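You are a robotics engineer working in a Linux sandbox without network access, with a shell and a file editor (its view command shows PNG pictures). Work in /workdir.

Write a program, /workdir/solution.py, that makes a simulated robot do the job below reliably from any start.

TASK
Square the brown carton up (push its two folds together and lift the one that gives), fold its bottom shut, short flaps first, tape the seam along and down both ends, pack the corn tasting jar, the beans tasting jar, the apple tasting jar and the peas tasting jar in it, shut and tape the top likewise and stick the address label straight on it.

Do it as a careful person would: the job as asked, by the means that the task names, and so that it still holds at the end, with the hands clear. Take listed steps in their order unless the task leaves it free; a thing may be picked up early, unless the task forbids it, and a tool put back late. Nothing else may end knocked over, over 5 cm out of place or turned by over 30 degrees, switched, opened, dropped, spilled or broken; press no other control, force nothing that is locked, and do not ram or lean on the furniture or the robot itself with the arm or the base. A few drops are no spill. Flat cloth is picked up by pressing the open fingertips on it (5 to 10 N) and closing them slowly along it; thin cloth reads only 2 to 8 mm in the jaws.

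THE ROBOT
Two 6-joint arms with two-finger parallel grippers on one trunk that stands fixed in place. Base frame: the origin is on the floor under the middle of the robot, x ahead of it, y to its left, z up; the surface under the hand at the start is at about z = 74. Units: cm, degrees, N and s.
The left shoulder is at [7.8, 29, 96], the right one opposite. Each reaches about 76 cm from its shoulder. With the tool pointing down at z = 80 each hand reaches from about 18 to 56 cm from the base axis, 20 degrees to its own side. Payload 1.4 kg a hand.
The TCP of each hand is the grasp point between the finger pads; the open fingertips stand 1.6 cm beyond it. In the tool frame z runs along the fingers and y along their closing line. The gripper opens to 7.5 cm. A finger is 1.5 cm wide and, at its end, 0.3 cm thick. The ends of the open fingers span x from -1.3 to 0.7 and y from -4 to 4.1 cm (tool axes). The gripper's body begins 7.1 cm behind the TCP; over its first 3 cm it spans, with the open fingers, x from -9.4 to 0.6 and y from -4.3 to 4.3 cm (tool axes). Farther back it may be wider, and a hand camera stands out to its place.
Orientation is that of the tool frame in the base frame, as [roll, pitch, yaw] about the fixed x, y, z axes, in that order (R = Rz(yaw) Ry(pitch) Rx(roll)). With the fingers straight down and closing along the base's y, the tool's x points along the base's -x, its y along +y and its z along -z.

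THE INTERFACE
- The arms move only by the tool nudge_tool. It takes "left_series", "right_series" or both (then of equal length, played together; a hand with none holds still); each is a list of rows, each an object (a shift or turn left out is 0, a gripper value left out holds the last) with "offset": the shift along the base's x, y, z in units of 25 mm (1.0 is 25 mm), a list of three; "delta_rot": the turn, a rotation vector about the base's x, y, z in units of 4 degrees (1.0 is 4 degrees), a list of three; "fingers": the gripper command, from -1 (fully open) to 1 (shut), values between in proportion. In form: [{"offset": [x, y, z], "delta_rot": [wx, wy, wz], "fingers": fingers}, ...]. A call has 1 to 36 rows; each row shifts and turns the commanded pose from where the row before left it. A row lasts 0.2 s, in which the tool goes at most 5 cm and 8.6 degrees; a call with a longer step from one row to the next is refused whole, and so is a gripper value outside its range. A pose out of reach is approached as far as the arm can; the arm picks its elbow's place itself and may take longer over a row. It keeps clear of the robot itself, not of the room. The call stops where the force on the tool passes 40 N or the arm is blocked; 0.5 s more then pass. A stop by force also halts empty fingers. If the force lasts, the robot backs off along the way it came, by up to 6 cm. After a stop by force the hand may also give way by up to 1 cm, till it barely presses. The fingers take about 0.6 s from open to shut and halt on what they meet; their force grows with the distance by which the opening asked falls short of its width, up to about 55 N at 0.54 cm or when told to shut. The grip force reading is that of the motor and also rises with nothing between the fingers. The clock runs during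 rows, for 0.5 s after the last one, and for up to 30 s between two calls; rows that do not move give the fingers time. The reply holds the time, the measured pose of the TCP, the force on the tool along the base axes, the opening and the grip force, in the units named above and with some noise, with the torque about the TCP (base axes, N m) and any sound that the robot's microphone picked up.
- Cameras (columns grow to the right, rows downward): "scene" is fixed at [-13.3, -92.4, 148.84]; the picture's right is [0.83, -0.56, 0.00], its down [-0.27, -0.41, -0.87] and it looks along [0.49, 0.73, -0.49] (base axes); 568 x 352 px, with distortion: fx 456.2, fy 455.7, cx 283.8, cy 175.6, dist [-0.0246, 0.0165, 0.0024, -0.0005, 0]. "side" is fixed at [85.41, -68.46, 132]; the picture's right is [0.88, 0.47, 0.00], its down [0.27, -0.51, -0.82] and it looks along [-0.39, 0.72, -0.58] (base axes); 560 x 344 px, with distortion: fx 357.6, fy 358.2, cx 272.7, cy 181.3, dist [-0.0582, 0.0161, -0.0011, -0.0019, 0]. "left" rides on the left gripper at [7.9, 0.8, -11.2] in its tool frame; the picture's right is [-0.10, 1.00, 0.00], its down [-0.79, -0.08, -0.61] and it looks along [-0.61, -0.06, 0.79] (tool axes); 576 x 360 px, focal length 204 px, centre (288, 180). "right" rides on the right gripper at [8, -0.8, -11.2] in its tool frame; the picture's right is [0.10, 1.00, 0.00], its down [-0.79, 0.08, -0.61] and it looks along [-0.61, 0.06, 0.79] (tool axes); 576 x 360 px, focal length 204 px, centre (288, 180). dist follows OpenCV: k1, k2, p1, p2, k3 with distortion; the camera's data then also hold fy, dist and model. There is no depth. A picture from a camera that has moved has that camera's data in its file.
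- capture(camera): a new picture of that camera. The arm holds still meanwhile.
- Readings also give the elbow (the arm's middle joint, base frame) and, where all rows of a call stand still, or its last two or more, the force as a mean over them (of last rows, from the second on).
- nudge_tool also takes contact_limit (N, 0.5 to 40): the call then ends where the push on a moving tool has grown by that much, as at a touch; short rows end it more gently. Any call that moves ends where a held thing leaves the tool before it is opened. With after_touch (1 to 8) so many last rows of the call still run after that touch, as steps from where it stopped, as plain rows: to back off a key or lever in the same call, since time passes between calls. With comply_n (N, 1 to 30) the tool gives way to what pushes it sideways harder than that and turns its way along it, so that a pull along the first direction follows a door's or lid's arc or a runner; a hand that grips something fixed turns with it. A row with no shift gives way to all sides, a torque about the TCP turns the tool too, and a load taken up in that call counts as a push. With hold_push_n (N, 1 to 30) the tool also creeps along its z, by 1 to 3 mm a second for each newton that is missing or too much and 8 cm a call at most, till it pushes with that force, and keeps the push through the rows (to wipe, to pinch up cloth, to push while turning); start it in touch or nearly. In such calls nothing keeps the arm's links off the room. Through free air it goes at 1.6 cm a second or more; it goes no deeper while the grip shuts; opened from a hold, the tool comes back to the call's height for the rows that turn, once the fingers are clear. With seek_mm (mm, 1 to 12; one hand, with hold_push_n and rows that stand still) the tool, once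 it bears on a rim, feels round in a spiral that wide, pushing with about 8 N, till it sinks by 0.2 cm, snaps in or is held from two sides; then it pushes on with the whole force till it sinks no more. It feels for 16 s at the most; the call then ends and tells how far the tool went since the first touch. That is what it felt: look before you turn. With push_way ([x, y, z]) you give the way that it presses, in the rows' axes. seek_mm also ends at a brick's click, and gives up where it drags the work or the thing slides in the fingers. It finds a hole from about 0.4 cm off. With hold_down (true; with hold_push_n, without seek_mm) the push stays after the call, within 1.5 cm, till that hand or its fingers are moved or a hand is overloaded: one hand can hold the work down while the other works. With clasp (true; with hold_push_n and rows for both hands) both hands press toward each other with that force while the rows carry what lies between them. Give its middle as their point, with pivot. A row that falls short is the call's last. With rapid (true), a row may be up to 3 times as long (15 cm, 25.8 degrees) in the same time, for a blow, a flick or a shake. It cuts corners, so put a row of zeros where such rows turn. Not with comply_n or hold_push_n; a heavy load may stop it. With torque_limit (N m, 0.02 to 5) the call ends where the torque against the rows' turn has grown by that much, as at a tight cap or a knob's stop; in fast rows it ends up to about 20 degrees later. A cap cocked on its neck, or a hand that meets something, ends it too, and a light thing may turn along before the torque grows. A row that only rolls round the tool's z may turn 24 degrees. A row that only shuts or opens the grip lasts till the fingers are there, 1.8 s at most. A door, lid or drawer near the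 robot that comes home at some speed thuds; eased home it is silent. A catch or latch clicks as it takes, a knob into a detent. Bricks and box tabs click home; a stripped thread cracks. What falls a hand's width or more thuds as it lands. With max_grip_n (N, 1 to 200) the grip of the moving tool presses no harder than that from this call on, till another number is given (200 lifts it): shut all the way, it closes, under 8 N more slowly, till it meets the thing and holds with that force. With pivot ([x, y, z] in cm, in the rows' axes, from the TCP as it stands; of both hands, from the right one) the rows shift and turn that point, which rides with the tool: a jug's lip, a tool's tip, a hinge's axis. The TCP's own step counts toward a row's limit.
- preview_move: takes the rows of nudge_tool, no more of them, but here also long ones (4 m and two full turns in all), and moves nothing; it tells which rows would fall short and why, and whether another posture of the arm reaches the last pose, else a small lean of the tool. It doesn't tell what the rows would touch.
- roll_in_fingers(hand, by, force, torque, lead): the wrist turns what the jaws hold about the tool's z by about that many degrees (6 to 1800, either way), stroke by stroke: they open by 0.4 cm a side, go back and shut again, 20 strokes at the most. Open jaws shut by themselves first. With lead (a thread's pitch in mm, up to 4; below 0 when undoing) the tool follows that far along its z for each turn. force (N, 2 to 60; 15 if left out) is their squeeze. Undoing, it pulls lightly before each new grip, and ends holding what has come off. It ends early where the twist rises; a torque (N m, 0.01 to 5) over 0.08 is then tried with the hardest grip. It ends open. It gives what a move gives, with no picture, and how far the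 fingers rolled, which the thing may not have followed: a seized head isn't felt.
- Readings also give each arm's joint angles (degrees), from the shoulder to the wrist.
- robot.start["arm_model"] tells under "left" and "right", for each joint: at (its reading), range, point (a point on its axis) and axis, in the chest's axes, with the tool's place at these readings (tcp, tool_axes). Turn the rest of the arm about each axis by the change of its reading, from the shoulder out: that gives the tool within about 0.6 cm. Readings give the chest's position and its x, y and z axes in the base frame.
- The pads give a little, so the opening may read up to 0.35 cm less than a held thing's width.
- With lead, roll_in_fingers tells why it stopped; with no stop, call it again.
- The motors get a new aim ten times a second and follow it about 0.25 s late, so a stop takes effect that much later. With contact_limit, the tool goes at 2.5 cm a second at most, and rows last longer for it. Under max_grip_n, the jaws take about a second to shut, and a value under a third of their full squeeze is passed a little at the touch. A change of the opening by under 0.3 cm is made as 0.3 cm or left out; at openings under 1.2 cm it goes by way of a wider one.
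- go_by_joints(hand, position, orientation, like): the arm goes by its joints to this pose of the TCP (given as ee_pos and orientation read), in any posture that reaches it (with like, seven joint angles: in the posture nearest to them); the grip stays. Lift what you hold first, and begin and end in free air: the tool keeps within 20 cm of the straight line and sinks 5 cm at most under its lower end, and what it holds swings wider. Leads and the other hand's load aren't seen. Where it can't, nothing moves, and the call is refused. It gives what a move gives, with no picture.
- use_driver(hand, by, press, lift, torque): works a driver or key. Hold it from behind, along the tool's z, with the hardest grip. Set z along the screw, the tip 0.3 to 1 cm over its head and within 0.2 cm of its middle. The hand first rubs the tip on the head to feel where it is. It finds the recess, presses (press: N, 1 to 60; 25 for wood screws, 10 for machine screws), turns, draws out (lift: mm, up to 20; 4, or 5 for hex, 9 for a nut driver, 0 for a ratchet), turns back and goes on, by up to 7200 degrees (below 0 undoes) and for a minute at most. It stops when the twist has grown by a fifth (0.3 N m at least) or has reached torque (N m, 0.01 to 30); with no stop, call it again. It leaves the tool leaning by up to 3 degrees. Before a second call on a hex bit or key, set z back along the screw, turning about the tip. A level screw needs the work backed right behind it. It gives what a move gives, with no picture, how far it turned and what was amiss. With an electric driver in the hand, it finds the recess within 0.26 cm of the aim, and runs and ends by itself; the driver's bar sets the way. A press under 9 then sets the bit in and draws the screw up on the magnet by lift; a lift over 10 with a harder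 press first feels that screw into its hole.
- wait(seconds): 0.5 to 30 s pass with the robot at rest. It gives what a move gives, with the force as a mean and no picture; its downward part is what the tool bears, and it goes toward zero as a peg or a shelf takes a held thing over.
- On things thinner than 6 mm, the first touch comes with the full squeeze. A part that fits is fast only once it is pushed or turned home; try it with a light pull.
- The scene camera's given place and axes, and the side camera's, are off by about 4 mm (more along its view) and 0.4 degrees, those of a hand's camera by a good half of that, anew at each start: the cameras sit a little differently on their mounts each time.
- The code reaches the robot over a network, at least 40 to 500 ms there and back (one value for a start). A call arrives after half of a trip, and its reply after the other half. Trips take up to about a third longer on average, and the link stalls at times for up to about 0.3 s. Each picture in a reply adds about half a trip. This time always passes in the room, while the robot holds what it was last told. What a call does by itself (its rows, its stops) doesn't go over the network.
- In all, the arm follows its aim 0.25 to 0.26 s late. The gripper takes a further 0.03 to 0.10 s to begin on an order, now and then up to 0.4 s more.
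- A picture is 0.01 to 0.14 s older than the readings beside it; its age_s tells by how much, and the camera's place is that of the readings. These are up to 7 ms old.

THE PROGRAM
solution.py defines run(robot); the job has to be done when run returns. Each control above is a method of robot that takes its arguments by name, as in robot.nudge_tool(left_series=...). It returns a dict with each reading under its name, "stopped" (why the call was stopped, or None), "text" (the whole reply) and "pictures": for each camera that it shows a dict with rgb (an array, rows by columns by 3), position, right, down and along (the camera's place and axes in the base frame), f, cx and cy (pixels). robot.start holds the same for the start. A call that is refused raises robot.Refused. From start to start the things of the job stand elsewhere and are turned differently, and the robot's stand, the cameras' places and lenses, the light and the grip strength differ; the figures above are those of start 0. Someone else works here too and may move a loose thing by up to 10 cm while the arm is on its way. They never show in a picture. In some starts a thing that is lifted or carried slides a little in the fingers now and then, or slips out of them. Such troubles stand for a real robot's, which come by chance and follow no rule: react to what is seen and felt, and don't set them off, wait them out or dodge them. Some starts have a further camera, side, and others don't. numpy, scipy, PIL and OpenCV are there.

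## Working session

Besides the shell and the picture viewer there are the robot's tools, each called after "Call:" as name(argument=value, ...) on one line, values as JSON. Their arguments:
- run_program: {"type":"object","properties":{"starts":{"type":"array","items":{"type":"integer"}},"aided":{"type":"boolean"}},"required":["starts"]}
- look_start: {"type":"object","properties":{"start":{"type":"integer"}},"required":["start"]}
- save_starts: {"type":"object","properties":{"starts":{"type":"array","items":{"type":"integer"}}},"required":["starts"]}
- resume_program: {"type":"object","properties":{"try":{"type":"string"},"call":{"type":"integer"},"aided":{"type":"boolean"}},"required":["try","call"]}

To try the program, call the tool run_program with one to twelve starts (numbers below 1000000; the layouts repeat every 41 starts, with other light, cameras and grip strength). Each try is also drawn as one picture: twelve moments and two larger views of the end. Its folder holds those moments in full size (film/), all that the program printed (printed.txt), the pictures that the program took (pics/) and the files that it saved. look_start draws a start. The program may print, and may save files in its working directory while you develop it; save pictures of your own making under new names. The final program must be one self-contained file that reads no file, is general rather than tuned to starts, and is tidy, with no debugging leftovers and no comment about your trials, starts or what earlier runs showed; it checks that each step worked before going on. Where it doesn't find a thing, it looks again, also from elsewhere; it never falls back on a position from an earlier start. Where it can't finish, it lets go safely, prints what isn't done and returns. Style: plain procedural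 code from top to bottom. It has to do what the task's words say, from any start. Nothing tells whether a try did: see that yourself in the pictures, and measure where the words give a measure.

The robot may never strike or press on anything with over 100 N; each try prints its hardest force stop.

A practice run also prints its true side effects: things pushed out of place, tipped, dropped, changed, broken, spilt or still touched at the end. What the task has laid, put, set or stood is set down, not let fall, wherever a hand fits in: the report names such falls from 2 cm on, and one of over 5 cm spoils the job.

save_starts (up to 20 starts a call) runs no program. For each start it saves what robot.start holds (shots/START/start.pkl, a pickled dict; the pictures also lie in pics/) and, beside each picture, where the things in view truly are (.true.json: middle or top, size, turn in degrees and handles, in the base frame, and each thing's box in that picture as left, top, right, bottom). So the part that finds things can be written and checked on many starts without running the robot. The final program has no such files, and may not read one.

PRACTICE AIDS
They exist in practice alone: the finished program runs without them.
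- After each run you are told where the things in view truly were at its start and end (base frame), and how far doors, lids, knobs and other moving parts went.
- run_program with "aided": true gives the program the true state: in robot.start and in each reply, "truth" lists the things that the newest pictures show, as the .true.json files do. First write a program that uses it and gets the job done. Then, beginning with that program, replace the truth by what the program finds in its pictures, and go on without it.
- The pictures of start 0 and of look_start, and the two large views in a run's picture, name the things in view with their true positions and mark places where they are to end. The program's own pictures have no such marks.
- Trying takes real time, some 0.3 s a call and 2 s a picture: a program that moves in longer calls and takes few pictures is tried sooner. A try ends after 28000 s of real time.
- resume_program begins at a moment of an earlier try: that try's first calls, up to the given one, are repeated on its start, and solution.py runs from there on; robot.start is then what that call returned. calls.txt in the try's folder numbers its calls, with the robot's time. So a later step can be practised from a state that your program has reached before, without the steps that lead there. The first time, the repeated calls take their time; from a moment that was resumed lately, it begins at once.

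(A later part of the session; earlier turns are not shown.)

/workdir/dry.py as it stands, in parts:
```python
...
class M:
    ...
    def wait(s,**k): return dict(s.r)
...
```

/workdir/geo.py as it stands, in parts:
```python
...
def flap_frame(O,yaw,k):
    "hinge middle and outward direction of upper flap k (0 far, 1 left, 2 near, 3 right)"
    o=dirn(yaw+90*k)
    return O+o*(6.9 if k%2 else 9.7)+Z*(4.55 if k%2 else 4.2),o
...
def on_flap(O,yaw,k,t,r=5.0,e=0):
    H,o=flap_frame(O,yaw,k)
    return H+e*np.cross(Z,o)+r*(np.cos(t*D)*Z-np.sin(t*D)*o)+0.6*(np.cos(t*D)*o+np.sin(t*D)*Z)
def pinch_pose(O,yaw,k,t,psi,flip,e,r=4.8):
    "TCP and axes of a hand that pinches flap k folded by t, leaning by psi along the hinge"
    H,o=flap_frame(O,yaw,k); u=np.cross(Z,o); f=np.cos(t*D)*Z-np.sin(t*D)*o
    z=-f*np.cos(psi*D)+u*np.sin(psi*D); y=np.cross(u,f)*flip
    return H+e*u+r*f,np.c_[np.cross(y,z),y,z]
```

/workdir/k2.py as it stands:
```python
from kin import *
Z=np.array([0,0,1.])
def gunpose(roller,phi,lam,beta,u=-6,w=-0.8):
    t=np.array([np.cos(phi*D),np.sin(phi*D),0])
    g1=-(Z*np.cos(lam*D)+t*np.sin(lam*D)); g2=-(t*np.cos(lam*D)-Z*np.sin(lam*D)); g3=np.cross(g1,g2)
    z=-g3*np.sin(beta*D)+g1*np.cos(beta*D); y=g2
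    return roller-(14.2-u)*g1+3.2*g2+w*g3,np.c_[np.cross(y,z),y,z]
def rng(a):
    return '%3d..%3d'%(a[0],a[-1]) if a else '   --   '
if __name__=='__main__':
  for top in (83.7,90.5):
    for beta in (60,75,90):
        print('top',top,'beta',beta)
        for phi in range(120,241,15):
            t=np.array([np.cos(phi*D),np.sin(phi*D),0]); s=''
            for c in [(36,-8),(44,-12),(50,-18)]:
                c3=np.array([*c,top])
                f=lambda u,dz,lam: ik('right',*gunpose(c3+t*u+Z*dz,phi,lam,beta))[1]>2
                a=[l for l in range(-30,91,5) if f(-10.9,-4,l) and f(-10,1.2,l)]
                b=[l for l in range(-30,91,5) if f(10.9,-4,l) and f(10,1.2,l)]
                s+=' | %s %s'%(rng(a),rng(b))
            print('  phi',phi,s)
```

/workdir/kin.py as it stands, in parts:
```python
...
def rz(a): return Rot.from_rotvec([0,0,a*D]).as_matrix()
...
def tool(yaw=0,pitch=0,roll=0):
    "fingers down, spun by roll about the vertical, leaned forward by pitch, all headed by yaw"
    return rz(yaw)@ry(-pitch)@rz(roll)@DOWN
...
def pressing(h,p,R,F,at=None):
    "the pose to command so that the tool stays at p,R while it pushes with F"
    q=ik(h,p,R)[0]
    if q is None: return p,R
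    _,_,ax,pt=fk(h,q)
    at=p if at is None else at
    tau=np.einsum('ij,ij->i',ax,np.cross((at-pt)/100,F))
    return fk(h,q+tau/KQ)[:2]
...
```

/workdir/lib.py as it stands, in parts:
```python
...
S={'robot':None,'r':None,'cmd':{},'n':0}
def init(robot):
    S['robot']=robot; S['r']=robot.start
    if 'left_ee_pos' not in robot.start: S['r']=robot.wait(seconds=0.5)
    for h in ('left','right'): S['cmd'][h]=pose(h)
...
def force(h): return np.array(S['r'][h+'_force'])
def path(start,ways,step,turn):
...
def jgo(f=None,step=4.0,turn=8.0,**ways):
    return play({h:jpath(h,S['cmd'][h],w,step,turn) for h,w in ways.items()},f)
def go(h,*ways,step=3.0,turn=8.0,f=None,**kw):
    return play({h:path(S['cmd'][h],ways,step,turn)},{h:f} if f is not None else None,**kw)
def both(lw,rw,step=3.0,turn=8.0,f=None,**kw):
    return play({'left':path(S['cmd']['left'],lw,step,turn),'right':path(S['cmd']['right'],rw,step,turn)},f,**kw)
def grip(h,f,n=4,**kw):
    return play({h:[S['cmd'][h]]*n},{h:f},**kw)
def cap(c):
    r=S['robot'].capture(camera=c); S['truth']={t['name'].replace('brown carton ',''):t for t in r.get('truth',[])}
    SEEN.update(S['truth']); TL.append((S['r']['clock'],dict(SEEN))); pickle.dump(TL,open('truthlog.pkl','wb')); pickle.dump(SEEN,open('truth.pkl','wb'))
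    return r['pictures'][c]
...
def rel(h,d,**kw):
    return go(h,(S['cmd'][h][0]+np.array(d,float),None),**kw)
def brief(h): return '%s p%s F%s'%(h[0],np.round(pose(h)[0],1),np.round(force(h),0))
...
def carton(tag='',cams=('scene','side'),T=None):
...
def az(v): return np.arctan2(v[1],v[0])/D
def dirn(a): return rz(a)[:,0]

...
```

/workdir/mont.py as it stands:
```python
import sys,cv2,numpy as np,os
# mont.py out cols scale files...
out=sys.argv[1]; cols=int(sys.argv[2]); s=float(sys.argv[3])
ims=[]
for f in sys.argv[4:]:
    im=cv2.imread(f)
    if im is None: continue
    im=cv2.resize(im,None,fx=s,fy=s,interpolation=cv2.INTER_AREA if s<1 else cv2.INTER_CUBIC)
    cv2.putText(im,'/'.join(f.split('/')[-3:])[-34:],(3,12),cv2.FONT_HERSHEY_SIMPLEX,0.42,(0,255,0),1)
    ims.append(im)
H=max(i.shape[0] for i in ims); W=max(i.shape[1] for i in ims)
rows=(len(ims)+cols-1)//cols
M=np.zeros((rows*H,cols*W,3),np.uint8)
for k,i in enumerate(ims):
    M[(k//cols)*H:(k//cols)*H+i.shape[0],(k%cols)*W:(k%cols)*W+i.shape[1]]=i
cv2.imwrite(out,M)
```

Call:
resume_program(try="034_start13", call=156, aided=true)

```text
start 13: the program ran to its end; ended at 275 s after 50 calls; force stops 0; side effects: none; picture: runs/035_start13/film.png
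truly, at the start (base frame, cm): brown carton middle [32.4, 1.0, 74.2], turned -92.0 degrees; corn tasting jar middle [22.3, 36.4, 77.9], turned -96.0 degrees; brown carton inside top [28.4, 1.1, 81.1], turned -92.0 degrees; beans tasting jar middle [21.3, 27.4, 77.9], turned -96.0 degrees; apple tasting jar middle [30.9, 35.4, 77.9], turned -96.0 degrees; peas tasting jar middle [29.9, 26.5, 77.9], turned -96.0 degrees; address label middle [45.7, 21.6, 81.5], turned -101.0 degrees; brown carton left bottom flap middle [24.9, 4.0, 74.8], turned to 0.0 degrees (shut 90.0, open 0.0); brown carton left wall middle [32.5, 3.7, 74.8], turned to 2.0 degrees (shut 90.0, open 0.0); brown carton front bottom flap middle [24.4, 1.3, 74.2], turned to 0.0 degrees (shut 90.0, open 0.0); brown carton left top flap middle [40.1, 3.4, 74.8], turned to 0.0 degrees (shut 90.0, open 0.0); brown carton back bottom flap middle [23.9, -12.2, 75.0], turned to 0.0 degrees (shut 90.0, open 0.0); brown carton back wall middle [31.9, -12.5, 75.0], turned to 178.0 degrees (shut 90.0, open 0.0); brown carton front top flap middle [40.4, 0.7, 74.2], turned to 0.0 degrees (shut 90.0, open 0.0); tasting jar board middle [26.1, 31.4, 74.4], turned -96.0 degrees; brown carton back top flap middle [39.9, -12.8, 75.0], turned to 0.0 degrees (shut 90.0, open 0.0)
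truly, at the end (base frame, cm): brown carton middle [40.1, -15.2, 85.4], turned -138.0 degrees; corn tasting jar middle [22.3, 36.4, 77.9], turned -96.0 degrees; brown carton inside top [44.8, -20.3, 89.3], turned -138.0 degrees; beans tasting jar middle [21.3, 27.4, 77.9], turned -96.0 degrees; apple tasting jar middle [30.9, 35.4, 77.9], turned -96.0 degrees; peas tasting jar middle [29.9, 26.5, 77.9], turned -96.0 degrees; address label middle [45.7, 21.6, 81.5], turned -101.0 degrees; brown carton front bottom flap middle [40.2, -15.3, 93.4], turned to 1.5 degrees (shut 90.0, open 0.0); brown carton right bottom flap middle [40.0, -24.9, 89.4], turned to 92.6 degrees (shut 90.0, open 0.0); brown carton left bottom flap middle [49.0, -16.2, 89.4], turned to 93.3 degrees (shut 90.0, open 0.0); brown carton back bottom flap middle [48.8, -25.8, 93.4], turned to 2.7 degrees (shut 90.0, open 0.0); brown carton right wall middle [37.4, -27.1, 85.4], turned to 87.1 degrees (shut 90.0, open 0.0); brown carton front top flap middle [40.2, -15.4, 77.4], turned to 4.1 degrees (shut 90.0, open 0.0); brown carton left wall middle [51.7, -14.0, 85.4], turned to 87.1 degrees (shut 90.0, open 0.0); brown carton back wall middle [49.0, -25.9, 85.4], turned to 92.9 degrees (shut 90.0, open 0.0); brown carton left top flap middle [51.6, -14.1, 77.8], turned to 1.2 degrees (shut 90.0, open 0.0)
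truly, parts that move: brown carton left bottom flap turns from 90 (shut) to 0 (open) degrees: 0 at the start, 0 to 163.6 on the way, 93.3 at the end; brown carton left wall turns from 90 (shut) to 0 (open) degrees: 2 at the start, 2 to 91.9 on the way, 87.1 at the end; brown carton front bottom flap turns from 90 (shut) to 0 (open) degrees: 0 at the start, -1.4 to 12.2 on the way, 1.5 at the end; brown carton left top flap turns from 90 (shut) to 0 (open) degrees: 0 at the start, 0 to 1.2 on the way, 1.2 at the end; brown carton back bottom flap turns from 90 (shut) to 0 (open) degrees: 0 at the start, -17.6 to 12.3 on the way, 2.7 at the end; brown carton back wall turns from 90 (shut) to 0 (open) degrees: 178 at the start, 88.1 to 178 on the way, 92.9 at the end; brown carton front top flap turns from 90 (shut) to 0 (open) degrees: 0 at the start, -0.5 to 19.7 on the way, 4.1 at the end; brown carton back top flap turns from 90 (shut) to 0 (open) degrees: 0 at the start, 0 to 19.8 on the way, 5.7 at the end
free O [ 46.5 -11.3  85.4] a [-1.   -0.07 -0.  ] c [ 0. -0. -1.] sh 87 B: l95 r95 f0 b-18 T: r0 f0
[-2.   6.6  2.4] [ 1.5 -6.1  2.9] t30 O [ 46.7 -10.8  86.2] a [-0.99 -0.11  0.  ] c [ 0.01 -0.12 -0.99] sh 87 B: l95 r94 f0 b-2 T: r0 f0 b1
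[-1.3 10.5  2.8] [  1.6 -11.1   6.1] t60 O [46.6 -9.7 86. ] a [-0.99 -0.11  0.  ] c [ 0.01 -0.13 -0.99] sh 87 B: l94 r93 f0 b12 T: f8 b1
[-2.7 10.6  2.1] [  2.1 -16.1  11.9] t95 O [47.4 -8.9 85.2] a [-0.99 -0.16 -0.  ] c [ 0.01 -0.03 -1.  ] sh 92 B: l93 r93 f0 b4 T: f20 b1
rel O [ 46.2 -11.6  85.4] a [-1.   -0.08  0.  ] c [ 0. -0. -1.] sh 87 B: l93 r93 f0 b3 T: r0 f7
[-2.4  6.6  2.3] [ 0.3 -5.4  1.6] t30 O [ 46.3 -11.9  85.8] a [-1.   -0.08 -0.  ] c [-0.    0.05 -1.  ] sh 87 B: l93 r93 f9 b3 T: f7 b2
[-0.9 14.8  9.3] [ -1.7 -13.5   6. ] t60 O [ 46.3 -13.   85.3] a [-1.   -0.08 -0.  ] c [-0.    0.01 -1.  ] sh 87 B: l93 r93 f12 b3 T: f5 b14
[-5.5 25.  22.2] [ -1.  -17.2   8.3] t95 O [ 47.  -14.1  85.2] a [-1.   -0.07 -0.  ] c [-0.    0.03 -1.  ] sh 87 B: l93 r93 f2 b3 T: f2 b20
rel O [ 46.2 -11.4  85.4] a [-0.99 -0.12 -0.  ] c [-0.  0. -1.] sh 87 B: l93 r93 f2 b3 T: r-1 b6
[-0.2 -1.1  0.3] 7.5 z3.2 O [ 44.5 -20.5  85.4] a [-0.74 -0.68  0.  ] c [-0.  0. -1.] sh 87 B: l93 r93 f2 b3 T: r-1 f4
[-0.3 -0.7  0.9] 6.0 z2.0 O [ 44.5 -20.5  85.4] a [-0.74 -0.68  0.  ] c [-0.  0. -1.] sh 87 B: l93 r93 f2 b3 T: r-1 f4
[ 0.  -1.2  0.5] 4.51 z1.0 O [ 44.5 -20.5  85.4] a [-0.74 -0.68  0.  ] c [-0.  0. -1.] sh 87 B: l93 r93 f2 b3 T: l1 f4
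[-0.8  1.4  0.5] 3.8 z0.3 O [ 44.5 -20.5  85.4] a [-0.74 -0.68  0.  ] c [-0.  0. -1.] sh 87 B: l93 r93 f2 b3 T: l1 f4
[ 0.4 -1.1  0.2] 3.8 z-0.2 O [ 44.5 -20.5  85.4] a [-0.74 -0.68  0.  ] c [-0.  0. -1.] sh 87 B: l93 r93 f2 b3 T: l1 f4
[ 0.3 -0.3 -0.2] 3.8 z-0.6 O [ 44.5 -20.5  85.4] a [-0.74 -0.68  0.  ] c [-0.  0. -1.] sh 87 B: l93 r93 f2 b3 T: l1 f4
```

```bash
cd /workdir && sed -n 127,145p runs/033_start13/calls.txt | tr '\n' ';' && cat > solution.py <<'EOF'
import sys; sys.path.insert(0,'/workdir')
from lib import *
import geo, itertools
def run(robot):
    init(robot)
    O,a,b,c=carton('held'); O=np.array([46,-11,85.35]); yaw=4
    pp=lambda t,r=4.8,e=0,k=1,psi=-30,fl=1: geo.pinch_pose(O,yaw,k,t,psi,fl,e,r)
    grip('right',1,3,max_grip_n=40)
    for t0,t1 in ((0,10),(10,20),(20,30),(30,45),(45,60)):
        go('right',*[pp(t) for t in np.arange(t0+5,t1+1,5.)],step=1,turn=3); S['r']=robot.wait(seconds=0.5); print(force('right'),S['r']['right_wrist_torque'],S['r']['right_grip_width'],end=' '); carton('t%d'%t1)
    go('right',*[pp(t) for t in np.arange(55,29,-5.)],step=1,turn=4); grip('right',0.3,4); go('right',pp(30,9.5,3)); carton('rel')
EOF
python dry.py 033 136 v | tail -1
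```

```text
127 192.8 s capture;128 193.0 s capture;129 194.8 s nudge_tool;130 197.8 s nudge_tool;131 199.3 s nudge_tool;132 203.9 s nudge_tool;133 204.0 s capture;134 204.1 s capture;135 209.0 s nudge_tool;136 209.1 s capture;137 209.2 s capture;138 210.9 s nudge_tool;139 211.9 s nudge_tool;140 211.9 s capture;141 212.1 s capture;142 214.3 s nudge_tool;143 216.3 s nudge_tool;144 217.8 s nudge_tool;145 217.8 s capture;dry: ok
```

Call:
resume_program(try="033_start13", call=135, aided=true)

```text
start 13: the program ran to its end; ended at 232 s after 28 calls; force stops 0; side effects: none; picture: runs/036_start13/film.png
truly, at the start (base frame, cm): brown carton middle [32.4, 1.0, 74.2], turned -92.0 degrees; corn tasting jar middle [22.3, 36.4, 77.9], turned -96.0 degrees; brown carton inside top [28.4, 1.1, 81.1], turned -92.0 degrees; beans tasting jar middle [21.3, 27.4, 77.9], turned -96.0 degrees; apple tasting jar middle [30.9, 35.4, 77.9], turned -96.0 degrees; peas tasting jar middle [29.9, 26.5, 77.9], turned -96.0 degrees; address label middle [45.7, 21.6, 81.5], turned -101.0 degrees; brown carton left bottom flap middle [24.9, 4.0, 74.8], turned to 0.0 degrees (shut 90.0, open 0.0); brown carton left wall middle [32.5, 3.7, 74.8], turned to 2.0 degrees (shut 90.0, open 0.0); brown carton front bottom flap middle [24.4, 1.3, 74.2], turned to 0.0 degrees (shut 90.0, open 0.0); brown carton left top flap middle [40.1, 3.4, 74.8], turned to 0.0 degrees (shut 90.0, open 0.0); brown carton back bottom flap middle [23.9, -12.2, 75.0], turned to 0.0 degrees (shut 90.0, open 0.0); brown carton back wall middle [31.9, -12.5, 75.0], turned to 178.0 degrees (shut 90.0, open 0.0); brown carton front top flap middle [40.4, 0.7, 74.2], turned to 0.0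 degrees (shut 90.0, open 0.0); tasting jar board middle [26.1, 31.4, 74.4], turned -96.0 degrees; brown carton back top flap middle [39.9, -12.8, 75.0], turned to 0.0 degrees (shut 90.0, open 0.0)
truly, at the end (base frame, cm): brown carton middle [47.5, -7.0, 85.4], turned -174.0 degrees; corn tasting jar middle [22.3, 36.4, 77.9], turned -96.0 degrees; brown carton inside top [48.2, -13.9, 89.3], turned -174.0 degrees; beans tasting jar middle [21.3, 27.4, 77.9], turned -96.0 degrees; apple tasting jar middle [30.9, 35.4, 77.9], turned -96.0 degrees; peas tasting jar middle [29.9, 26.5, 77.9], turned -96.0 degrees; address label middle [45.7, 21.6, 81.5], turned -101.0 degrees; brown carton front bottom flap middle [47.5, -7.0, 93.4], turned to 0.7 degrees (shut 90.0, open 0.0); brown carton right bottom flap middle [41.5, -14.7, 90.7], turned to 70.4 degrees (shut 90.0, open 0.0); brown carton left bottom flap middle [54.3, -13.1, 90.8], turned to 68.8 degrees (shut 90.0, open 0.0); brown carton right wall middle [38.3, -14.9, 85.4], turned to 87.4 degrees (shut 90.0, open 0.0); brown carton back bottom flap middle [48.4, -21.9, 93.2], turned to -17.5 degrees (shut 90.0, open 0.0); brown carton back wall middle [48.3, -20.8, 85.4], turned to 92.6 degrees (shut 90.0, open 0.0); brown carton left wall middle [57.5, -12.9, 85.4], turned to 87.4 degrees (shut 90.0, open 0.0); brown carton front top flap middle [47.5, -7.0, 77.4], turned to 1.0 degrees (shut 90.0, open 0.0); brown carton right top flap middle [38.2, -14.8, 77.8], turned to -1.5 degrees (shut 90.0, open 0.0)
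truly, parts that move: brown carton left bottom flap turns from 90 (shut) to 0 (open) degrees: 0 at the start, 0 to 72.7 on the way, 68.8 at the end; brown carton left wall turns from 90 (shut) to 0 (open) degrees: 2 at the start, 2 to 90 on the way, 87.4 at the end; brown carton front bottom flap turns from 90 (shut) to 0 (open) degrees: 0 at the start, -1.4 to 10.8 on the way, 0.7 at the end; brown carton left top flap turns from 90 (shut) to 0 (open) degrees: 0 at the start, 0 to 0 on the way, 0 at the end; brown carton back bottom flap turns from 90 (shut) to 0 (open) degrees: 0 at the start, -17.6 to 0 on the way, -17.5 at the end; brown carton back wall turns from 90 (shut) to 0 (open) degrees: 178 at the start, 90 to 178 on the way, 92.6 at the end; brown carton front top flap turns from 90 (shut) to 0 (open) degrees: 0 at the start, 0 to 3 on the way, 1 at the end; brown carton back top flap turns from 90 (shut) to 0 (open) degrees: 0 at the start, 0 to 0 on the way, 0 at the end
held O [ 46.6 -11.1  85.4] a [-1.   -0.07 -0.  ] c [ 0. -0. -1.] sh 87 B: l69 r70 f0 b-18 T: r0 f0
[-0.9  1.6  3.9] [-0.23, -0.14, -0.09] 0.28 t10 O [ 46.9 -11.3  85.4] a [-1.   -0.04  0.  ] c [-0.  0. -1.] sh 90 B: l69 r70 f8 b-18 T: r0 f0
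[-2.2  0.3 11.5] [-1.3, 0.22, -0.17] 0.48 t20 O [ 47.  -12.6  85.6] a [-1.   -0.02  0.  ] c [-0.    0.04 -1.  ] sh 90 B: l70 r71 f9 b-18 T: r0 f0
[-4.3  0.7 14.7] [-1.65, -0.02, -0.46] 1.17 t30 O [ 47.3 -13.2  85.5] a [-1.   -0.02  0.  ] c [-0.    0.04 -1.  ] sh 90 B: l70 r71 f10 b-18 T: r0 f0
[-4.1 -1.7 16.2] [-1.92, 0.27, -0.6] 2.35 t45 O [ 48.  -13.8  85.4] a [-1.   -0.02 -0.  ] c [-0.    0.06 -1.  ] sh 90 B: l71 r72 f10 b-18 T: r0 f0
[-6.2 -2.1 19.7] [-2.24, 0.28, -1.02] 3.54 t60 O [ 48.4 -13.9  85.5] a [-1.   -0.03 -0.  ] c [-0.    0.08 -1.  ] sh 90 B: l72 r73 f11 b-18 T: r-3 f0
rel O [ 47.9 -13.9  85.4] a [-0.99 -0.1  -0.  ] c [ 0.  0. -1.] sh 87 B: l69 r70 f1 b-18 T: r-2 f1
```

```bash
cd /workdir && sed -n 148,156p runs/034_start13/calls.txt | tr '\n' ';'; sed -i 's/((0,10),(10,20),(20,30),(30,45),(45,60))/((0,5),(5,10),(10,15),(15,20),(20,30),(30,45),(45,60))/; s/end=. .); carton(.t%d.%t1)/end=" "); carton("t%d"%t1)\n        if S["r"]["right_grip_width"]>1: break/' solution.py && python dry.py 034 152 v | tail -1
```

```text
148 218.9 s nudge_tool;149 223.5 s nudge_tool;150 223.6 s capture;151 223.8 s capture;152 228.4 s nudge_tool;153 228.5 s capture;154 228.6 s capture;155 230.3 s nudge_tool;156 231.3 s nudge_tool;dry: ok
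```

Call:
resume_program(try="034_start13", call=152, aided=true)

```text
start 13: the program ran to its end; ended at 255 s after 36 calls; force stops 0; side effects: none; picture: runs/037_start13/film.png
truly, at the start (base frame, cm): brown carton middle [32.4, 1.0, 74.2], turned -92.0 degrees; corn tasting jar middle [22.3, 36.4, 77.9], turned -96.0 degrees; brown carton inside top [28.4, 1.1, 81.1], turned -92.0 degrees; beans tasting jar middle [21.3, 27.4, 77.9], turned -96.0 degrees; apple tasting jar middle [30.9, 35.4, 77.9], turned -96.0 degrees; peas tasting jar middle [29.9, 26.5, 77.9], turned -96.0 degrees; address label middle [45.7, 21.6, 81.5], turned -101.0 degrees; brown carton left bottom flap middle [24.9, 4.0, 74.8], turned to 0.0 degrees (shut 90.0, open 0.0); brown carton left wall middle [32.5, 3.7, 74.8], turned to 2.0 degrees (shut 90.0, open 0.0); brown carton front bottom flap middle [24.4, 1.3, 74.2], turned to 0.0 degrees (shut 90.0, open 0.0); brown carton left top flap middle [40.1, 3.4, 74.8], turned to 0.0 degrees (shut 90.0, open 0.0); brown carton back bottom flap middle [23.9, -12.2, 75.0], turned to 0.0 degrees (shut 90.0, open 0.0); brown carton back wall middle [31.9, -12.5, 75.0], turned to 178.0 degrees (shut 90.0, open 0.0); brown carton front top flap middle [40.4, 0.7, 74.2], turned to 0.0 degrees (shut 90.0, open 0.0); tasting jar board middle [26.1, 31.4, 74.4], turned -96.0 degrees; brown carton back top flap middle [39.9, -12.8, 75.0], turned to 0.0 degrees (shut 90.0, open 0.0)
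truly, at the end (base frame, cm): brown carton middle [47.0, -4.1, 85.4], turned -177.0 degrees; corn tasting jar middle [22.3, 36.4, 77.9], turned -96.0 degrees; brown carton inside top [47.4, -11.0, 89.4], turned -177.0 degrees; beans tasting jar middle [21.3, 27.4, 77.9], turned -96.0 degrees; apple tasting jar middle [30.9, 35.4, 77.9], turned -96.0 degrees; peas tasting jar middle [29.9, 26.5, 77.9], turned -96.0 degrees; address label middle [45.7, 21.6, 81.5], turned -101.0 degrees; brown carton front bottom flap middle [47.1, -5.8, 93.0], turned to 29.4 degrees (shut 90.0, open 0.0); brown carton right bottom flap middle [40.8, -11.5, 89.4], turned to 92.9 degrees (shut 90.0, open 0.0); brown carton back bottom flap middle [47.1, -19.0, 93.2], turned to -17.6 degrees (shut 90.0, open 0.0); brown carton left bottom flap middle [53.3, -10.5, 89.4], turned to 93.6 degrees (shut 90.0, open 0.0); brown carton right wall middle [37.4, -11.5, 85.4], turned to 87.1 degrees (shut 90.0, open 0.0); brown carton back wall middle [47.1, -18.0, 85.4], turned to 92.9 degrees (shut 90.0, open 0.0); brown carton left wall middle [56.7, -10.5, 85.4], turned to 87.1 degrees (shut 90.0, open 0.0); brown carton right top flap middle [37.4, -11.5, 77.8], turned to -0.0 degrees (shut 90.0, open 0.0); brown carton front top flap middle [47.0, -4.2, 77.4], turned to 1.3 degrees (shut 90.0, open 0.0)
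truly, parts that move: brown carton left bottom flap turns from 90 (shut) to 0 (open) degrees: 0 at the start, 0 to 163.6 on the way, 93.6 at the end; brown carton left wall turns from 90 (shut) to 0 (open) degrees: 2 at the start, 2 to 87.1 on the way, 87.1 at the end; brown carton front bottom flap turns from 90 (shut) to 0 (open) degrees: 0 at the start, -1.4 to 58.1 on the way, 29.4 at the end; brown carton left top flap turns from 90 (shut) to 0 (open) degrees: 0 at the start, -0.5 to 0 on the way, -0.5 at the end; brown carton back bottom flap turns from 90 (shut) to 0 (open) degrees: 0 at the start, -20.5 to 0 on the way, -17.6 at the end; brown carton back wall turns from 90 (shut) to 0 (open) degrees: 178 at the start, 92.9 to 178 on the way, 92.9 at the end; brown carton front top flap turns from 90 (shut) to 0 (open) degrees: 0 at the start, 0 to 1.3 on the way, 1.3 at the end; brown carton back top flap turns from 90 (shut) to 0 (open) degrees: 0 at the start, -0.8 to 1.5 on the way, 0.4 at the end
held O [ 46.5 -11.3  85.4] a [-1.   -0.07 -0.  ] c [ 0. -0. -1.] sh 87 B: l95 r95 f0 b-18 T: r0 f0
[-0.2  0.   6.5] [-0.13, 0.09, 0.1] 0.28 t5 O [ 46.6 -11.2  85.4] a [-1.   -0.07 -0.  ] c [ 0. -0. -1.] sh 87 B: l95 r95 f4 b-18 T: r0 f0
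[-0.7 -0.1  6.7] [-0.18, 0.1, 0.08] 0.28 t10 O [ 46.7 -11.1  85.4] a [-1.   -0.06 -0.  ] c [ 0. -0. -1.] sh 87 B: l95 r95 f9 b-18 T: r0 f0
[-0.6  0.   5.4] [-0.21, 0.09, -0.01] 0.28 t15 O [ 46.7 -11.   85.4] a [-1.   -0.05  0.  ] c [-0.  0. -1.] sh 87 B: l95 r95 f14 b-18 T: r0 f0
[-1.4  0.   5.9] [-0.27, -0.18, -0.1] 0.28 t20 O [ 46.8 -11.   85.4] a [-1.   -0.05  0.  ] c [-0. -0. -1.] sh 87 B: l95 r95 f19 b-18 T: r0 f0
[-0.8 -0.3  4.1] [-0.22, -0.17, -0.1] 0.28 t30 O [ 46.9 -11.   85.4] a [-1.   -0.05  0.  ] c [-0. -0. -1.] sh 87 B: l95 r95 f29 b-18 T: r0 f1
[-1.   0.1  2.2] [-0.26, -0.16, -0.05] 0.28 t45 O [ 47.  -11.1  85.4] a [-1.   -0.05  0.  ] c [-0.  0. -1.] sh 87 B: l94 r93 f44 b-18 T: r0 f1
[ 0.  -1.7  4.4] [-0.5, 0.03, 0.04] 0.28 t60 O [ 47.1 -11.1  85.5] a [-1.   -0.06 -0.  ] c [-0.    0.02 -1.  ] sh 87 B: l94 r93 f58 b-20 T: r0 f1 b-1
rel O [ 47.1 -11.   85.4] a [-1.   -0.05 -0.  ] c [ 0. -0. -1.] sh 87 B: l94 r93 f29 b-18 T: r0 f1
```

```bash
cd /workdir && tail -3 runs/037_start13/calls.txt && cat > solution.py <<'EOF'
import sys; sys.path.insert(0,'/workdir')
from lib import *
import geo, itertools
def run(robot):
    init(robot)
    def now(tag):
        O,a,b,c=carton(tag); return np.array([O[0],O[1],85.35]),az(-a)
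    O,yaw=now('free')
    pp=lambda t,r=4.8,e=0: geo.pinch_pose(O,yaw,3,t,35,-1,e,r)
    go('right',pp(-5,10,-4),f=-0.5); go('right',pp(-12),step=1.5); grip('right',1,6,max_grip_n=30); now('pinched')
    go('right',*[pp(t) for t in np.arange(-10,46,5.)],step=1,turn=4); now('F')
    go('right',*[pp(t) for t in np.arange(40,19,-5.)],step=1,turn=4); grip('right',0.3,4); go('right',pp(20,10,-4),pp(-10,10,-4),([42,-28,99],None)); O,yaw=now('rel')
    K={'left':1,'right':3}; R={'left':tool(-60,50,60),'right':tool(75,50,-60)}
    def P(h,t,r=5.4,F=0):
        o=geo.flap_frame(O,yaw,K[h])[1]
        return pressing(h,geo.on_flap(O,yaw,K[h],t,r)-1.45*R[h][:,2],R[h],-F*np.cos(t*D)*o)
    jgo(left=[(P('left',-5)[0]+np.array([-1,4,2]),R['left'])],right=[(P('right',-5)[0]+np.array([0,-4,2]),R['right'])],f={'left':1,'right':1})
    both([P('left',5)],[P('right',5)],step=1.5)
    for t0,t1 in ((5,35),(35,60),(60,90)):
        both(*[[P(h,t,F=4.5*min(1,t/35)) for t in np.arange(t0+5,t1+1,5.)] for h in K],step=0.7); print(force('left'),force('right'),end=' '); now('t%d'%t1)
    go('left',*[P('left',t) for t in np.arange(85,19,-5.)],step=1.5); O,yaw=now('left up')
    ax=dirn(yaw); Rh=tool(-35,45); C=O-6.8*ax+4.55*Z; u=Rh[:,1]*np.sign(Rh[1,1]); lat=np.cross(Z,ax)
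    def Q(t): return C+6.9*lat+5.3*(np.cos(t*D)*Z-np.sin(t*D)*lat)+0.45*(np.cos(t*D)*lat+np.sin(t*D)*Z)-2.1*u-1.45*Rh[:,2],Rh
    go('left',(Q(25)[0]+2*Z,Rh),f=0)
    for t0,t1 in ((25,60),(60,90),(90,95)):
        go('left',*[Q(t) for t in np.arange(t0+5,t1+1,5.)],step=0.5); print(force('left'),force('right'),end=' '); now('h%d'%t1)
    go('right',(P('right',90)[0]+np.array([0,-2,4]),None),([42,-28,99],None)); print(force('left')); now('held'); cap('left')
EOF
python dry.py 037 186 v | tail -1
```

```text
186 254.5 s nudge_tool
187 254.6 s capture
188 254.7 s capture
dry: ok
```

Call:
resume_program(try="037_start13", call=186, aided=true)

```text
start 13: the program ran to its end; ended at 299 s after 43 calls; force stops 0; side effects: gift back bottom is still touched; gift front bottom is still touched; picture: runs/038_start13/film.png
truly, at the start (base frame, cm): brown carton middle [32.4, 1.0, 74.2], turned -92.0 degrees; corn tasting jar middle [22.3, 36.4, 77.9], turned -96.0 degrees; brown carton inside top [28.4, 1.1, 81.1], turned -92.0 degrees; beans tasting jar middle [21.3, 27.4, 77.9], turned -96.0 degrees; apple tasting jar middle [30.9, 35.4, 77.9], turned -96.0 degrees; peas tasting jar middle [29.9, 26.5, 77.9], turned -96.0 degrees; address label middle [45.7, 21.6, 81.5], turned -101.0 degrees; brown carton left bottom flap middle [24.9, 4.0, 74.8], turned to 0.0 degrees (shut 90.0, open 0.0); brown carton left wall middle [32.5, 3.7, 74.8], turned to 2.0 degrees (shut 90.0, open 0.0); brown carton front bottom flap middle [24.4, 1.3, 74.2], turned to 0.0 degrees (shut 90.0, open 0.0); brown carton left top flap middle [40.1, 3.4, 74.8], turned to 0.0 degrees (shut 90.0, open 0.0); brown carton back bottom flap middle [23.9, -12.2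, 75.0], turned to 0.0 degrees (shut 90.0, open 0.0); brown carton back wall middle [31.9, -12.5, 75.0], turned to 178.0 degrees (shut 90.0, open 0.0); brown carton front top flap middle [40.4, 0.7, 74.2], turned to 0.0 degrees (shut 90.0, open 0.0); tasting jar board middle [26.1, 31.4, 74.4], turned -96.0 degrees; brown carton back top flap middle [39.9, -12.8, 75.0], turned to 0.0 degrees (shut 90.0, open 0.0)
truly, at the end (base frame, cm): brown carton middle [47.8, -4.5, 85.4], turned -180.0 degrees; corn tasting jar middle [22.3, 36.4, 77.9], turned -96.0 degrees; brown carton inside top [47.8, -11.5, 89.4], turned -180.0 degrees; beans tasting jar middle [21.3, 27.4, 77.9], turned -96.0 degrees; apple tasting jar middle [30.9, 35.4, 77.9], turned -96.0 degrees; peas tasting jar middle [29.9, 26.5, 77.9], turned -96.0 degrees; address label middle [45.7, 21.6, 81.5], turned -101.0 degrees; brown carton right bottom flap middle [41.3, -11.6, 89.4], turned to 92.9 degrees (shut 90.0, open 0.0); brown carton right wall middle [37.8, -11.5, 85.4], turned to 87.1 degrees (shut 90.0, open 0.0); brown carton back bottom flap middle [47.2, -15.0, 90.3], turned to 84.8 degrees (shut 90.0, open 0.0); brown carton front bottom flap middle [47.8, -8.0, 90.4], turned to 83.3 degrees (shut 90.0, open 0.0); brown carton back wall middle [47.2, -18.4, 85.4], turned to 92.9 degrees (shut 90.0, open 0.0); brown carton right top flap middle [37.8, -11.5, 77.8], turned to -0.0 degrees (shut 90.0, open 0.0); brown carton left bottom flap middle [53.8, -11.3, 89.4], turned to 93.5 degrees (shut 90.0, open 0.0); brown carton front top flap middle [47.8, -4.6, 77.4], turned to 0.2 degrees (shut 90.0, open 0.0); brown carton back top flap middle [47.2, -18.2, 77.4], turned to 3.7 degrees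 (shut 90.0, open 0.0)
truly, parts that move: brown carton left bottom flap turns from 90 (shut) to 0 (open) degrees: 0 at the start, 0 to 95.3 on the way, 93.5 at the end; brown carton left wall turns from 90 (shut) to 0 (open) degrees: 2 at the start, 2 to 87.4 on the way, 87.1 at the end; brown carton front bottom flap turns from 90 (shut) to 0 (open) degrees: 0 at the start, -0.4 to 85.1 on the way, 83.3 at the end; brown carton left top flap turns from 90 (shut) to 0 (open) degrees: 0 at the start, 0 to 0 on the way, 0 at the end; brown carton back bottom flap turns from 90 (shut) to 0 (open) degrees: 0 at the start, -20.5 to 86.6 on the way, 84.8 at the end; brown carton back wall turns from 90 (shut) to 0 (open) degrees: 178 at the start, 92.6 to 178 on the way, 92.9 at the end; brown carton front top flap turns from 90 (shut) to 0 (open) degrees: 0 at the start, 0 to 1.3 on the way, 0.2 at the end; brown carton back top flap turns from 90 (shut) to 0 (open) degrees: 0 at the start, 0 to 4.7 on the way, 3.7 at the end
free O [ 47.1 -11.   85.4] a [-1.   -0.05 -0.  ] c [ 0. -0. -1.] sh 87 B: l94 r93 f29 b-18 T: r0 f1
pinched O [ 47.1 -11.1  85.4] a [-1.   -0.05 -0.  ] c [ 0.  0. -1.] sh 87 B: l94 r93 f29 b-12 T: r0 b0
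F O [ 47.3 -10.9  85.5] a [-1.   -0.06 -0.  ] c [ 0.   -0.02 -1.  ] sh 87 B: l94 r93 f29 b41 T: r0 b1
rel O [ 47.2 -11.1  85.4] a [-1.   -0.05 -0.  ] c [ 0.  0. -1.] sh 87 B: l94 r93 f29 b18 T: b1
[-0.7  2.   1.1] [ 2.9 -2.6  1.2] t35 O [ 47.2 -10.8  85.4] a [-1.   -0.03  0.  ] c [ 0.  0. -1.] sh 87 B: l94 r93 f39 b28 T: f0 b1
[-2.8  5.7  3.3] [-1.  -4.5  5. ] t60 O [ 47.2 -10.8  85.4] a [-1.   -0.03  0.  ] c [ 0.  0. -1.] sh 87 B: l94 r93 f62 b50 T: f0 b1
[1.2 0.  3.2] [ 0.4 -1.6  4.7] t90 O [ 47.2 -10.8  85.4] a [-1.   -0.03  0.  ] c [ 0.  0. -1.] sh 87 B: l94 r93 f85 b81 T: f0 b1
left up O [ 47.2 -10.7  85.4] a [-1.   -0.03 -0.  ] c [ 0.  0. -1.] sh 87 B: l94 r93 f43 b81 T: r0 b1
[-3.2  2.4  0.6] [ 0.1 -0.9  4.7] h60 O [ 47.2 -10.7  85.4] a [-1.   -0.03 -0.  ] c [ 0.  0. -1.] sh 87 B: l94 r93 f62 b81 T: r0 b1
[-1.   1.3  6.8] [-0.2 -0.4  1.3] h90 O [ 47.4 -11.5  85.4] a [-1.   -0.01 -0.  ] c [ 0.  0. -1.] sh 87 B: l94 r93 f82 b86 T: r0 b5
[0.  0.3 6. ] [-0.1 -1.   2.2] h95 O [ 47.5 -11.5  85.4] a [-1. -0. -0.] c [ 0.  0. -1.] sh 87 B: l94 r93 f84 b86 T: r0 b4
[-0.5  0.4  6.4]
held O [ 47.5 -11.5  85.4] a [-1. -0.  0.] c [-0.  0. -1.] sh 87 B: l94 r93 f83 b85 T: r0 f0 b4
```

```bash
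cd /workdir && cat runs/021_start13/solution.py; tail -4 runs/038_start13/calls.txt; ls runs/038_start13/pics | tail -4
```

```text
import sys; sys.path.insert(0,'/workdir')
from lib import *
from k2 import gunpose
def run(robot):
    init(robot)
    cap('scene'); T=S['truth']; print(T['inside'],T['brown carton'])
    c=np.array([40.4,-43.9,76.9]); A=rz(-4)
    h=c+A@[-6,-1.85,-0.8]; R=tool(-4,30)
    jgo(left=[([30,10,95],tool(-45,10)),([36,-1,84],tool(-90,20))],right=[([32,-30,92],R),(h-R[:,2]*10,R)],f={'left':1,'right':-0.3})
    go('right',(h,None),step=1.5); grip('right',1,6); show('grip','right')
    rel('right',Z*14,step=1.5); show('lift','right')
    cap('right'); print(S['truth'].get('red tape gun'))
    rel('left',[0,0,-6]); touch('left',[0,0,-4],4); rel('left',[0,0,-0.8]); print(brief('left'))
    P=np.array([44,-17,75.1+1.2]); phi=190; lam=30
    G=lambda p,l=lam:gunpose(p,phi,l,60)
    t=rz(phi)[:,0]
    jgo(right=[([32,-36,96],None),G(P+6*Z)],turn=6)
    S['r']=robot.wait(seconds=1); show('over','right'); cap('side'); cap('left'); print(S['truth'].get('red tape gun'))
    touch('right',[0,0,-8],4); show('touch','right'); cap('left'); print(S['truth'].get('red tape gun'))
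    rel('right',[0,0,-1]);  show('press','right')
    for k in range(5):
        rel('right',t*3,step=0.6); print(brief('right'),S['r']['right_wrist_torque'],brief('left'))
    cap('left'); cap('side'); print(S['truth'].get('red tape gun'))
    for k in range(3):
        rel('right',Z*2,step=0.6); print(brief('right'),S['r']['right_wrist_torque'],brief('left'))
    cap('left'); cap('side'); cap('scene'); print(list(S['truth']))
226 298.2 s nudge_tool
227 298.2 s capture
228 298.4 s capture
229 298.5 s capture
266_side.json
266_side.png
267_left.json
267_left.png
```

```bash
cd /workdir && cat > solution.py <<'EOF'
import sys; sys.path.insert(0,'/workdir')
from lib import *
from k2 import gunpose
def run(robot):
    init(robot)
    rel('left',[0,0,-0.6]); O,a,b,c=carton('held'); print(force('left'))
    c=np.array([40.4,-43.9,76.9]); A=rz(-4)
    h=c+A@[-6,-1.85,-0.8]; R=tool(-4,30)
    jgo(right=[([32,-36,92],R),(h-R[:,2]*10,R)],f={'right':-0.3})
    go('right',(h,None),step=1.5); grip('right',1,6,max_grip_n=200); rel('right',Z*18,step=2)
    top=90.1; phi=180; t=dirn(phi); C=np.array([O[0],O[1],top])
    def G(s,dz,lam): return gunpose(C+t*s+Z*(dz+0.0),phi,lam,60)
    jgo(right=[([30,-36,104],None),G(-13,7,35)],turn=6); go('right',G(-13,-3,25),step=1)
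    def look(tag,cams=('side','scene')):
        for c in cams: cap(c); g=S['truth'].get('red tape gun'); g and print(' gun',c,g['centre'],g['yaw'],g['tilt'],end='')
        print(); print(tag,brief('right'),S['r']['right_wrist_torque'],brief('left'),[n for n in S['truth'] if 'tape' in n or 'seam' in n])
    look('before',('side','scene','right','left'))
    carton('before')
EOF
python dry.py 038 226 v | tail -1
```

```text
dry: ok
```

Call:
resume_program(try="038_start13", call=226, aided=true)

```text
start 13: the program ran to its end; ended at 317 s after 15 calls; force stops 0; side effects: gift back bottom is still touched; gift front bottom is still touched; gift gun is still touched; picture: runs/039_start13/film.png
truly, at the start (base frame, cm): brown carton middle [32.4, 1.0, 74.2], turned -92.0 degrees; corn tasting jar middle [22.3, 36.4, 77.9], turned -96.0 degrees; brown carton inside top [28.4, 1.1, 81.1], turned -92.0 degrees; beans tasting jar middle [21.3, 27.4, 77.9], turned -96.0 degrees; apple tasting jar middle [30.9, 35.4, 77.9], turned -96.0 degrees; peas tasting jar middle [29.9, 26.5, 77.9], turned -96.0 degrees; address label middle [45.7, 21.6, 81.5], turned -101.0 degrees; brown carton left bottom flap middle [24.9, 4.0, 74.8], turned to 0.0 degrees (shut 90.0, open 0.0); brown carton left wall middle [32.5, 3.7, 74.8], turned to 2.0 degrees (shut 90.0, open 0.0); brown carton front bottom flap middle [24.4, 1.3, 74.2], turned to 0.0 degrees (shut 90.0, open 0.0); brown carton left top flap middle [40.1, 3.4, 74.8], turned to 0.0 degrees (shut 90.0, open 0.0); brown carton back bottom flap middle [23.9, -12.2, 75.0], turned to 0.0 degrees (shut 90.0, open 0.0); brown carton back wall middle [31.9, -12.5, 75.0], turned to 178.0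 degrees (shut 90.0, open 0.0); brown carton front top flap middle [40.4, 0.7, 74.2], turned to 0.0 degrees (shut 90.0, open 0.0); tasting jar board middle [26.1, 31.4, 74.4], turned -96.0 degrees; brown carton back top flap middle [39.9, -12.8, 75.0], turned to 0.0 degrees (shut 90.0, open 0.0)
truly, at the end (base frame, cm): brown carton middle [47.8, -4.5, 85.4], turned -180.0 degrees; corn tasting jar middle [22.3, 36.4, 77.9], turned -96.0 degrees; brown carton inside top [47.8, -11.5, 89.4], turned -180.0 degrees; beans tasting jar middle [21.3, 27.4, 77.9], turned -96.0 degrees; apple tasting jar middle [30.9, 35.4, 77.9], turned -96.0 degrees; peas tasting jar middle [29.9, 26.5, 77.9], turned -96.0 degrees; address label middle [45.7, 21.6, 81.5], turned -101.0 degrees; brown carton right bottom flap middle [41.3, -11.6, 89.4], turned to 92.8 degrees (shut 90.0, open 0.0); brown carton right wall middle [37.8, -11.5, 85.4], turned to 87.1 degrees (shut 90.0, open 0.0); brown carton back bottom flap middle [47.2, -15.0, 90.2], turned to 85.6 degrees (shut 90.0, open 0.0); red tape gun middle [58.7, -12.2, 100.4], turned -8.0 degrees; brown carton front bottom flap middle [47.8, -8.0, 90.2], turned to 85.5 degrees (shut 90.0, open 0.0); brown carton back wall middle [47.2, -18.4, 85.4], turned to 92.9 degrees (shut 90.0, open 0.0); brown carton right top flap middle [37.8, -11.5, 77.8], turned to -0.0 degrees (shut 90.0, open 0.0); brown carton left bottom flap middle [53.8, -11.3, 89.4], turned to 93.5 degrees (shut 90.0, open 0.0); brown carton back top flap middle [47.2, -18.2, 77.4], turned to 3.6 degrees (shut 90.0, open 0.0)
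truly, parts that move: brown carton left bottom flap turns from 90 (shut) to 0 (open) degrees: 0 at the start, 0 to 93.6 on the way, 93.5 at the end; brown carton left wall turns from 90 (shut) to 0 (open) degrees: 2 at the start, 2 to 87.4 on the way, 87.1 at the end; brown carton front bottom flap turns from 90 (shut) to 0 (open) degrees: 0 at the start, 0 to 85.5 on the way, 85.5 at the end; brown carton left top flap turns from 90 (shut) to 0 (open) degrees: 0 at the start, 0 to 0 on the way, 0 at the end; brown carton back bottom flap turns from 90 (shut) to 0 (open) degrees: 0 at the start, -17.6 to 86.6 on the way, 85.6 at the end; brown carton back wall turns from 90 (shut) to 0 (open) degrees: 178 at the start, 92.6 to 178 on the way, 92.9 at the end; brown carton front top flap turns from 90 (shut) to 0 (open) degrees: 0 at the start, 0 to 1.3 on the way, 0.2 at the end; brown carton back top flap turns from 90 (shut) to 0 (open) degrees: 0 at the start, 0 to 4.7 on the way, 3.6 at the end
held O [ 47.5 -11.5  85.4] a [-1. -0.  0.] c [-0.  0. -1.] sh 87 B: l94 r93 f85 b85 T: r0 f0 b4
[-0.4  1.3  6.8]
 gun side [58.7, -12.2, 100.4] -8.0 87 gun scene [58.7, -12.2, 100.4] -8.0 87 gun right [58.7, -12.2, 100.4] -8.0 87 gun left [58.7, -12.2, 100.4] -8.0 87
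before r p[ 54.9 -11.  105.6] F[-3.  1. -5.] [0.09, 0.14, 0.02] l p[ 39.5 -11.6  92.1] F[0. 0. 7.] ['red tape gun']
before O [ 47.5 -11.5  85.4] a [-1. -0. -0.] c [ 0.  0. -1.] sh 87 B: l94 r93 f86 b86 T: r0 b4
```

```bash
cd /workdir && P=runs/039_start13/pics; ls $P/*.png; F=($(ls $P/*.png)); python mont.py tmp/a.png 2 1.15 ${F[2]} ${F[3]} ${F[4]} ${F[5]}
```

```text
runs/039_start13/pics/271_scene.png
runs/039_start13/pics/272_side.png
runs/039_start13/pics/280_side.png
runs/039_start13/pics/281_scene.png
runs/039_start13/pics/282_right.png
runs/039_start13/pics/283_left.png
runs/039_start13/pics/284_scene.png
runs/039_start13/pics/285_side.png
```

View /workdir/tmp/a.png

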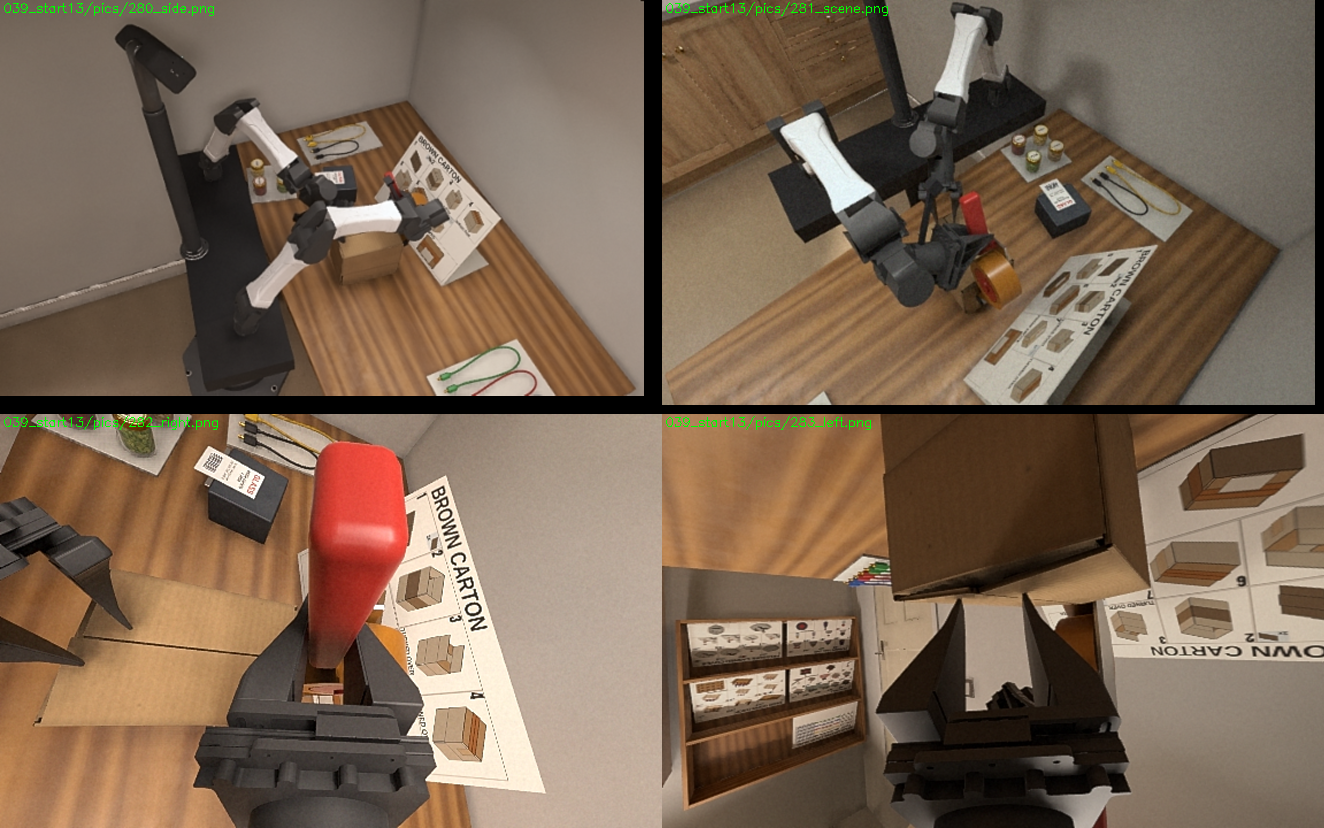

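```bash
cd /workdir && tail -9 runs/039_start13/calls.txt | tr '\n' ';' && cat > solution.py <<'EOF'
import sys; sys.path.insert(0,'/workdir')
from lib import *
from k2 import gunpose
def run(robot):
    init(robot)
    def look(tag,cams=('right',)):
        for c in cams: cap(c); g=S['truth'].get('red tape gun')
        print(tag,g and g['centre'],brief('right'),S['r']['right_wrist_torque'],'L',force('left'),[n for n in S['truth'] if ('tape' in n or 'seam' in n) and 'gun' not in n])
    rel('left',[0,0,-0.7]); rel('right',[0,1.0,0]); look('start')
    for k in range(4): rel('right',[-0.7,0,0],step=0.3); look('in')
    carton('wall')
    for k in range(4): rel('right',[0,0,1.5],step=0.3); look('up')
    carton('edge')
    for k in range(5): rel('right',[-2,0,0],step=0.4); look('along')
    carton('mid')
    for k in range(2): rel('right',[0,0,2],step=0.4); look('lift')
    cap('scene'); cap('side')
EOF
python dry.py 039 235 v | tail -1
```

```text
233 308.7 s nudge_tool;234 313.9 s nudge_tool;235 316.5 s nudge_tool;236 316.6 s capture;237 316.8 s capture;238 316.9 s capture;239 317.1 s capture;240 317.2 s capture;241 317.3 s capture;dry: ok
```

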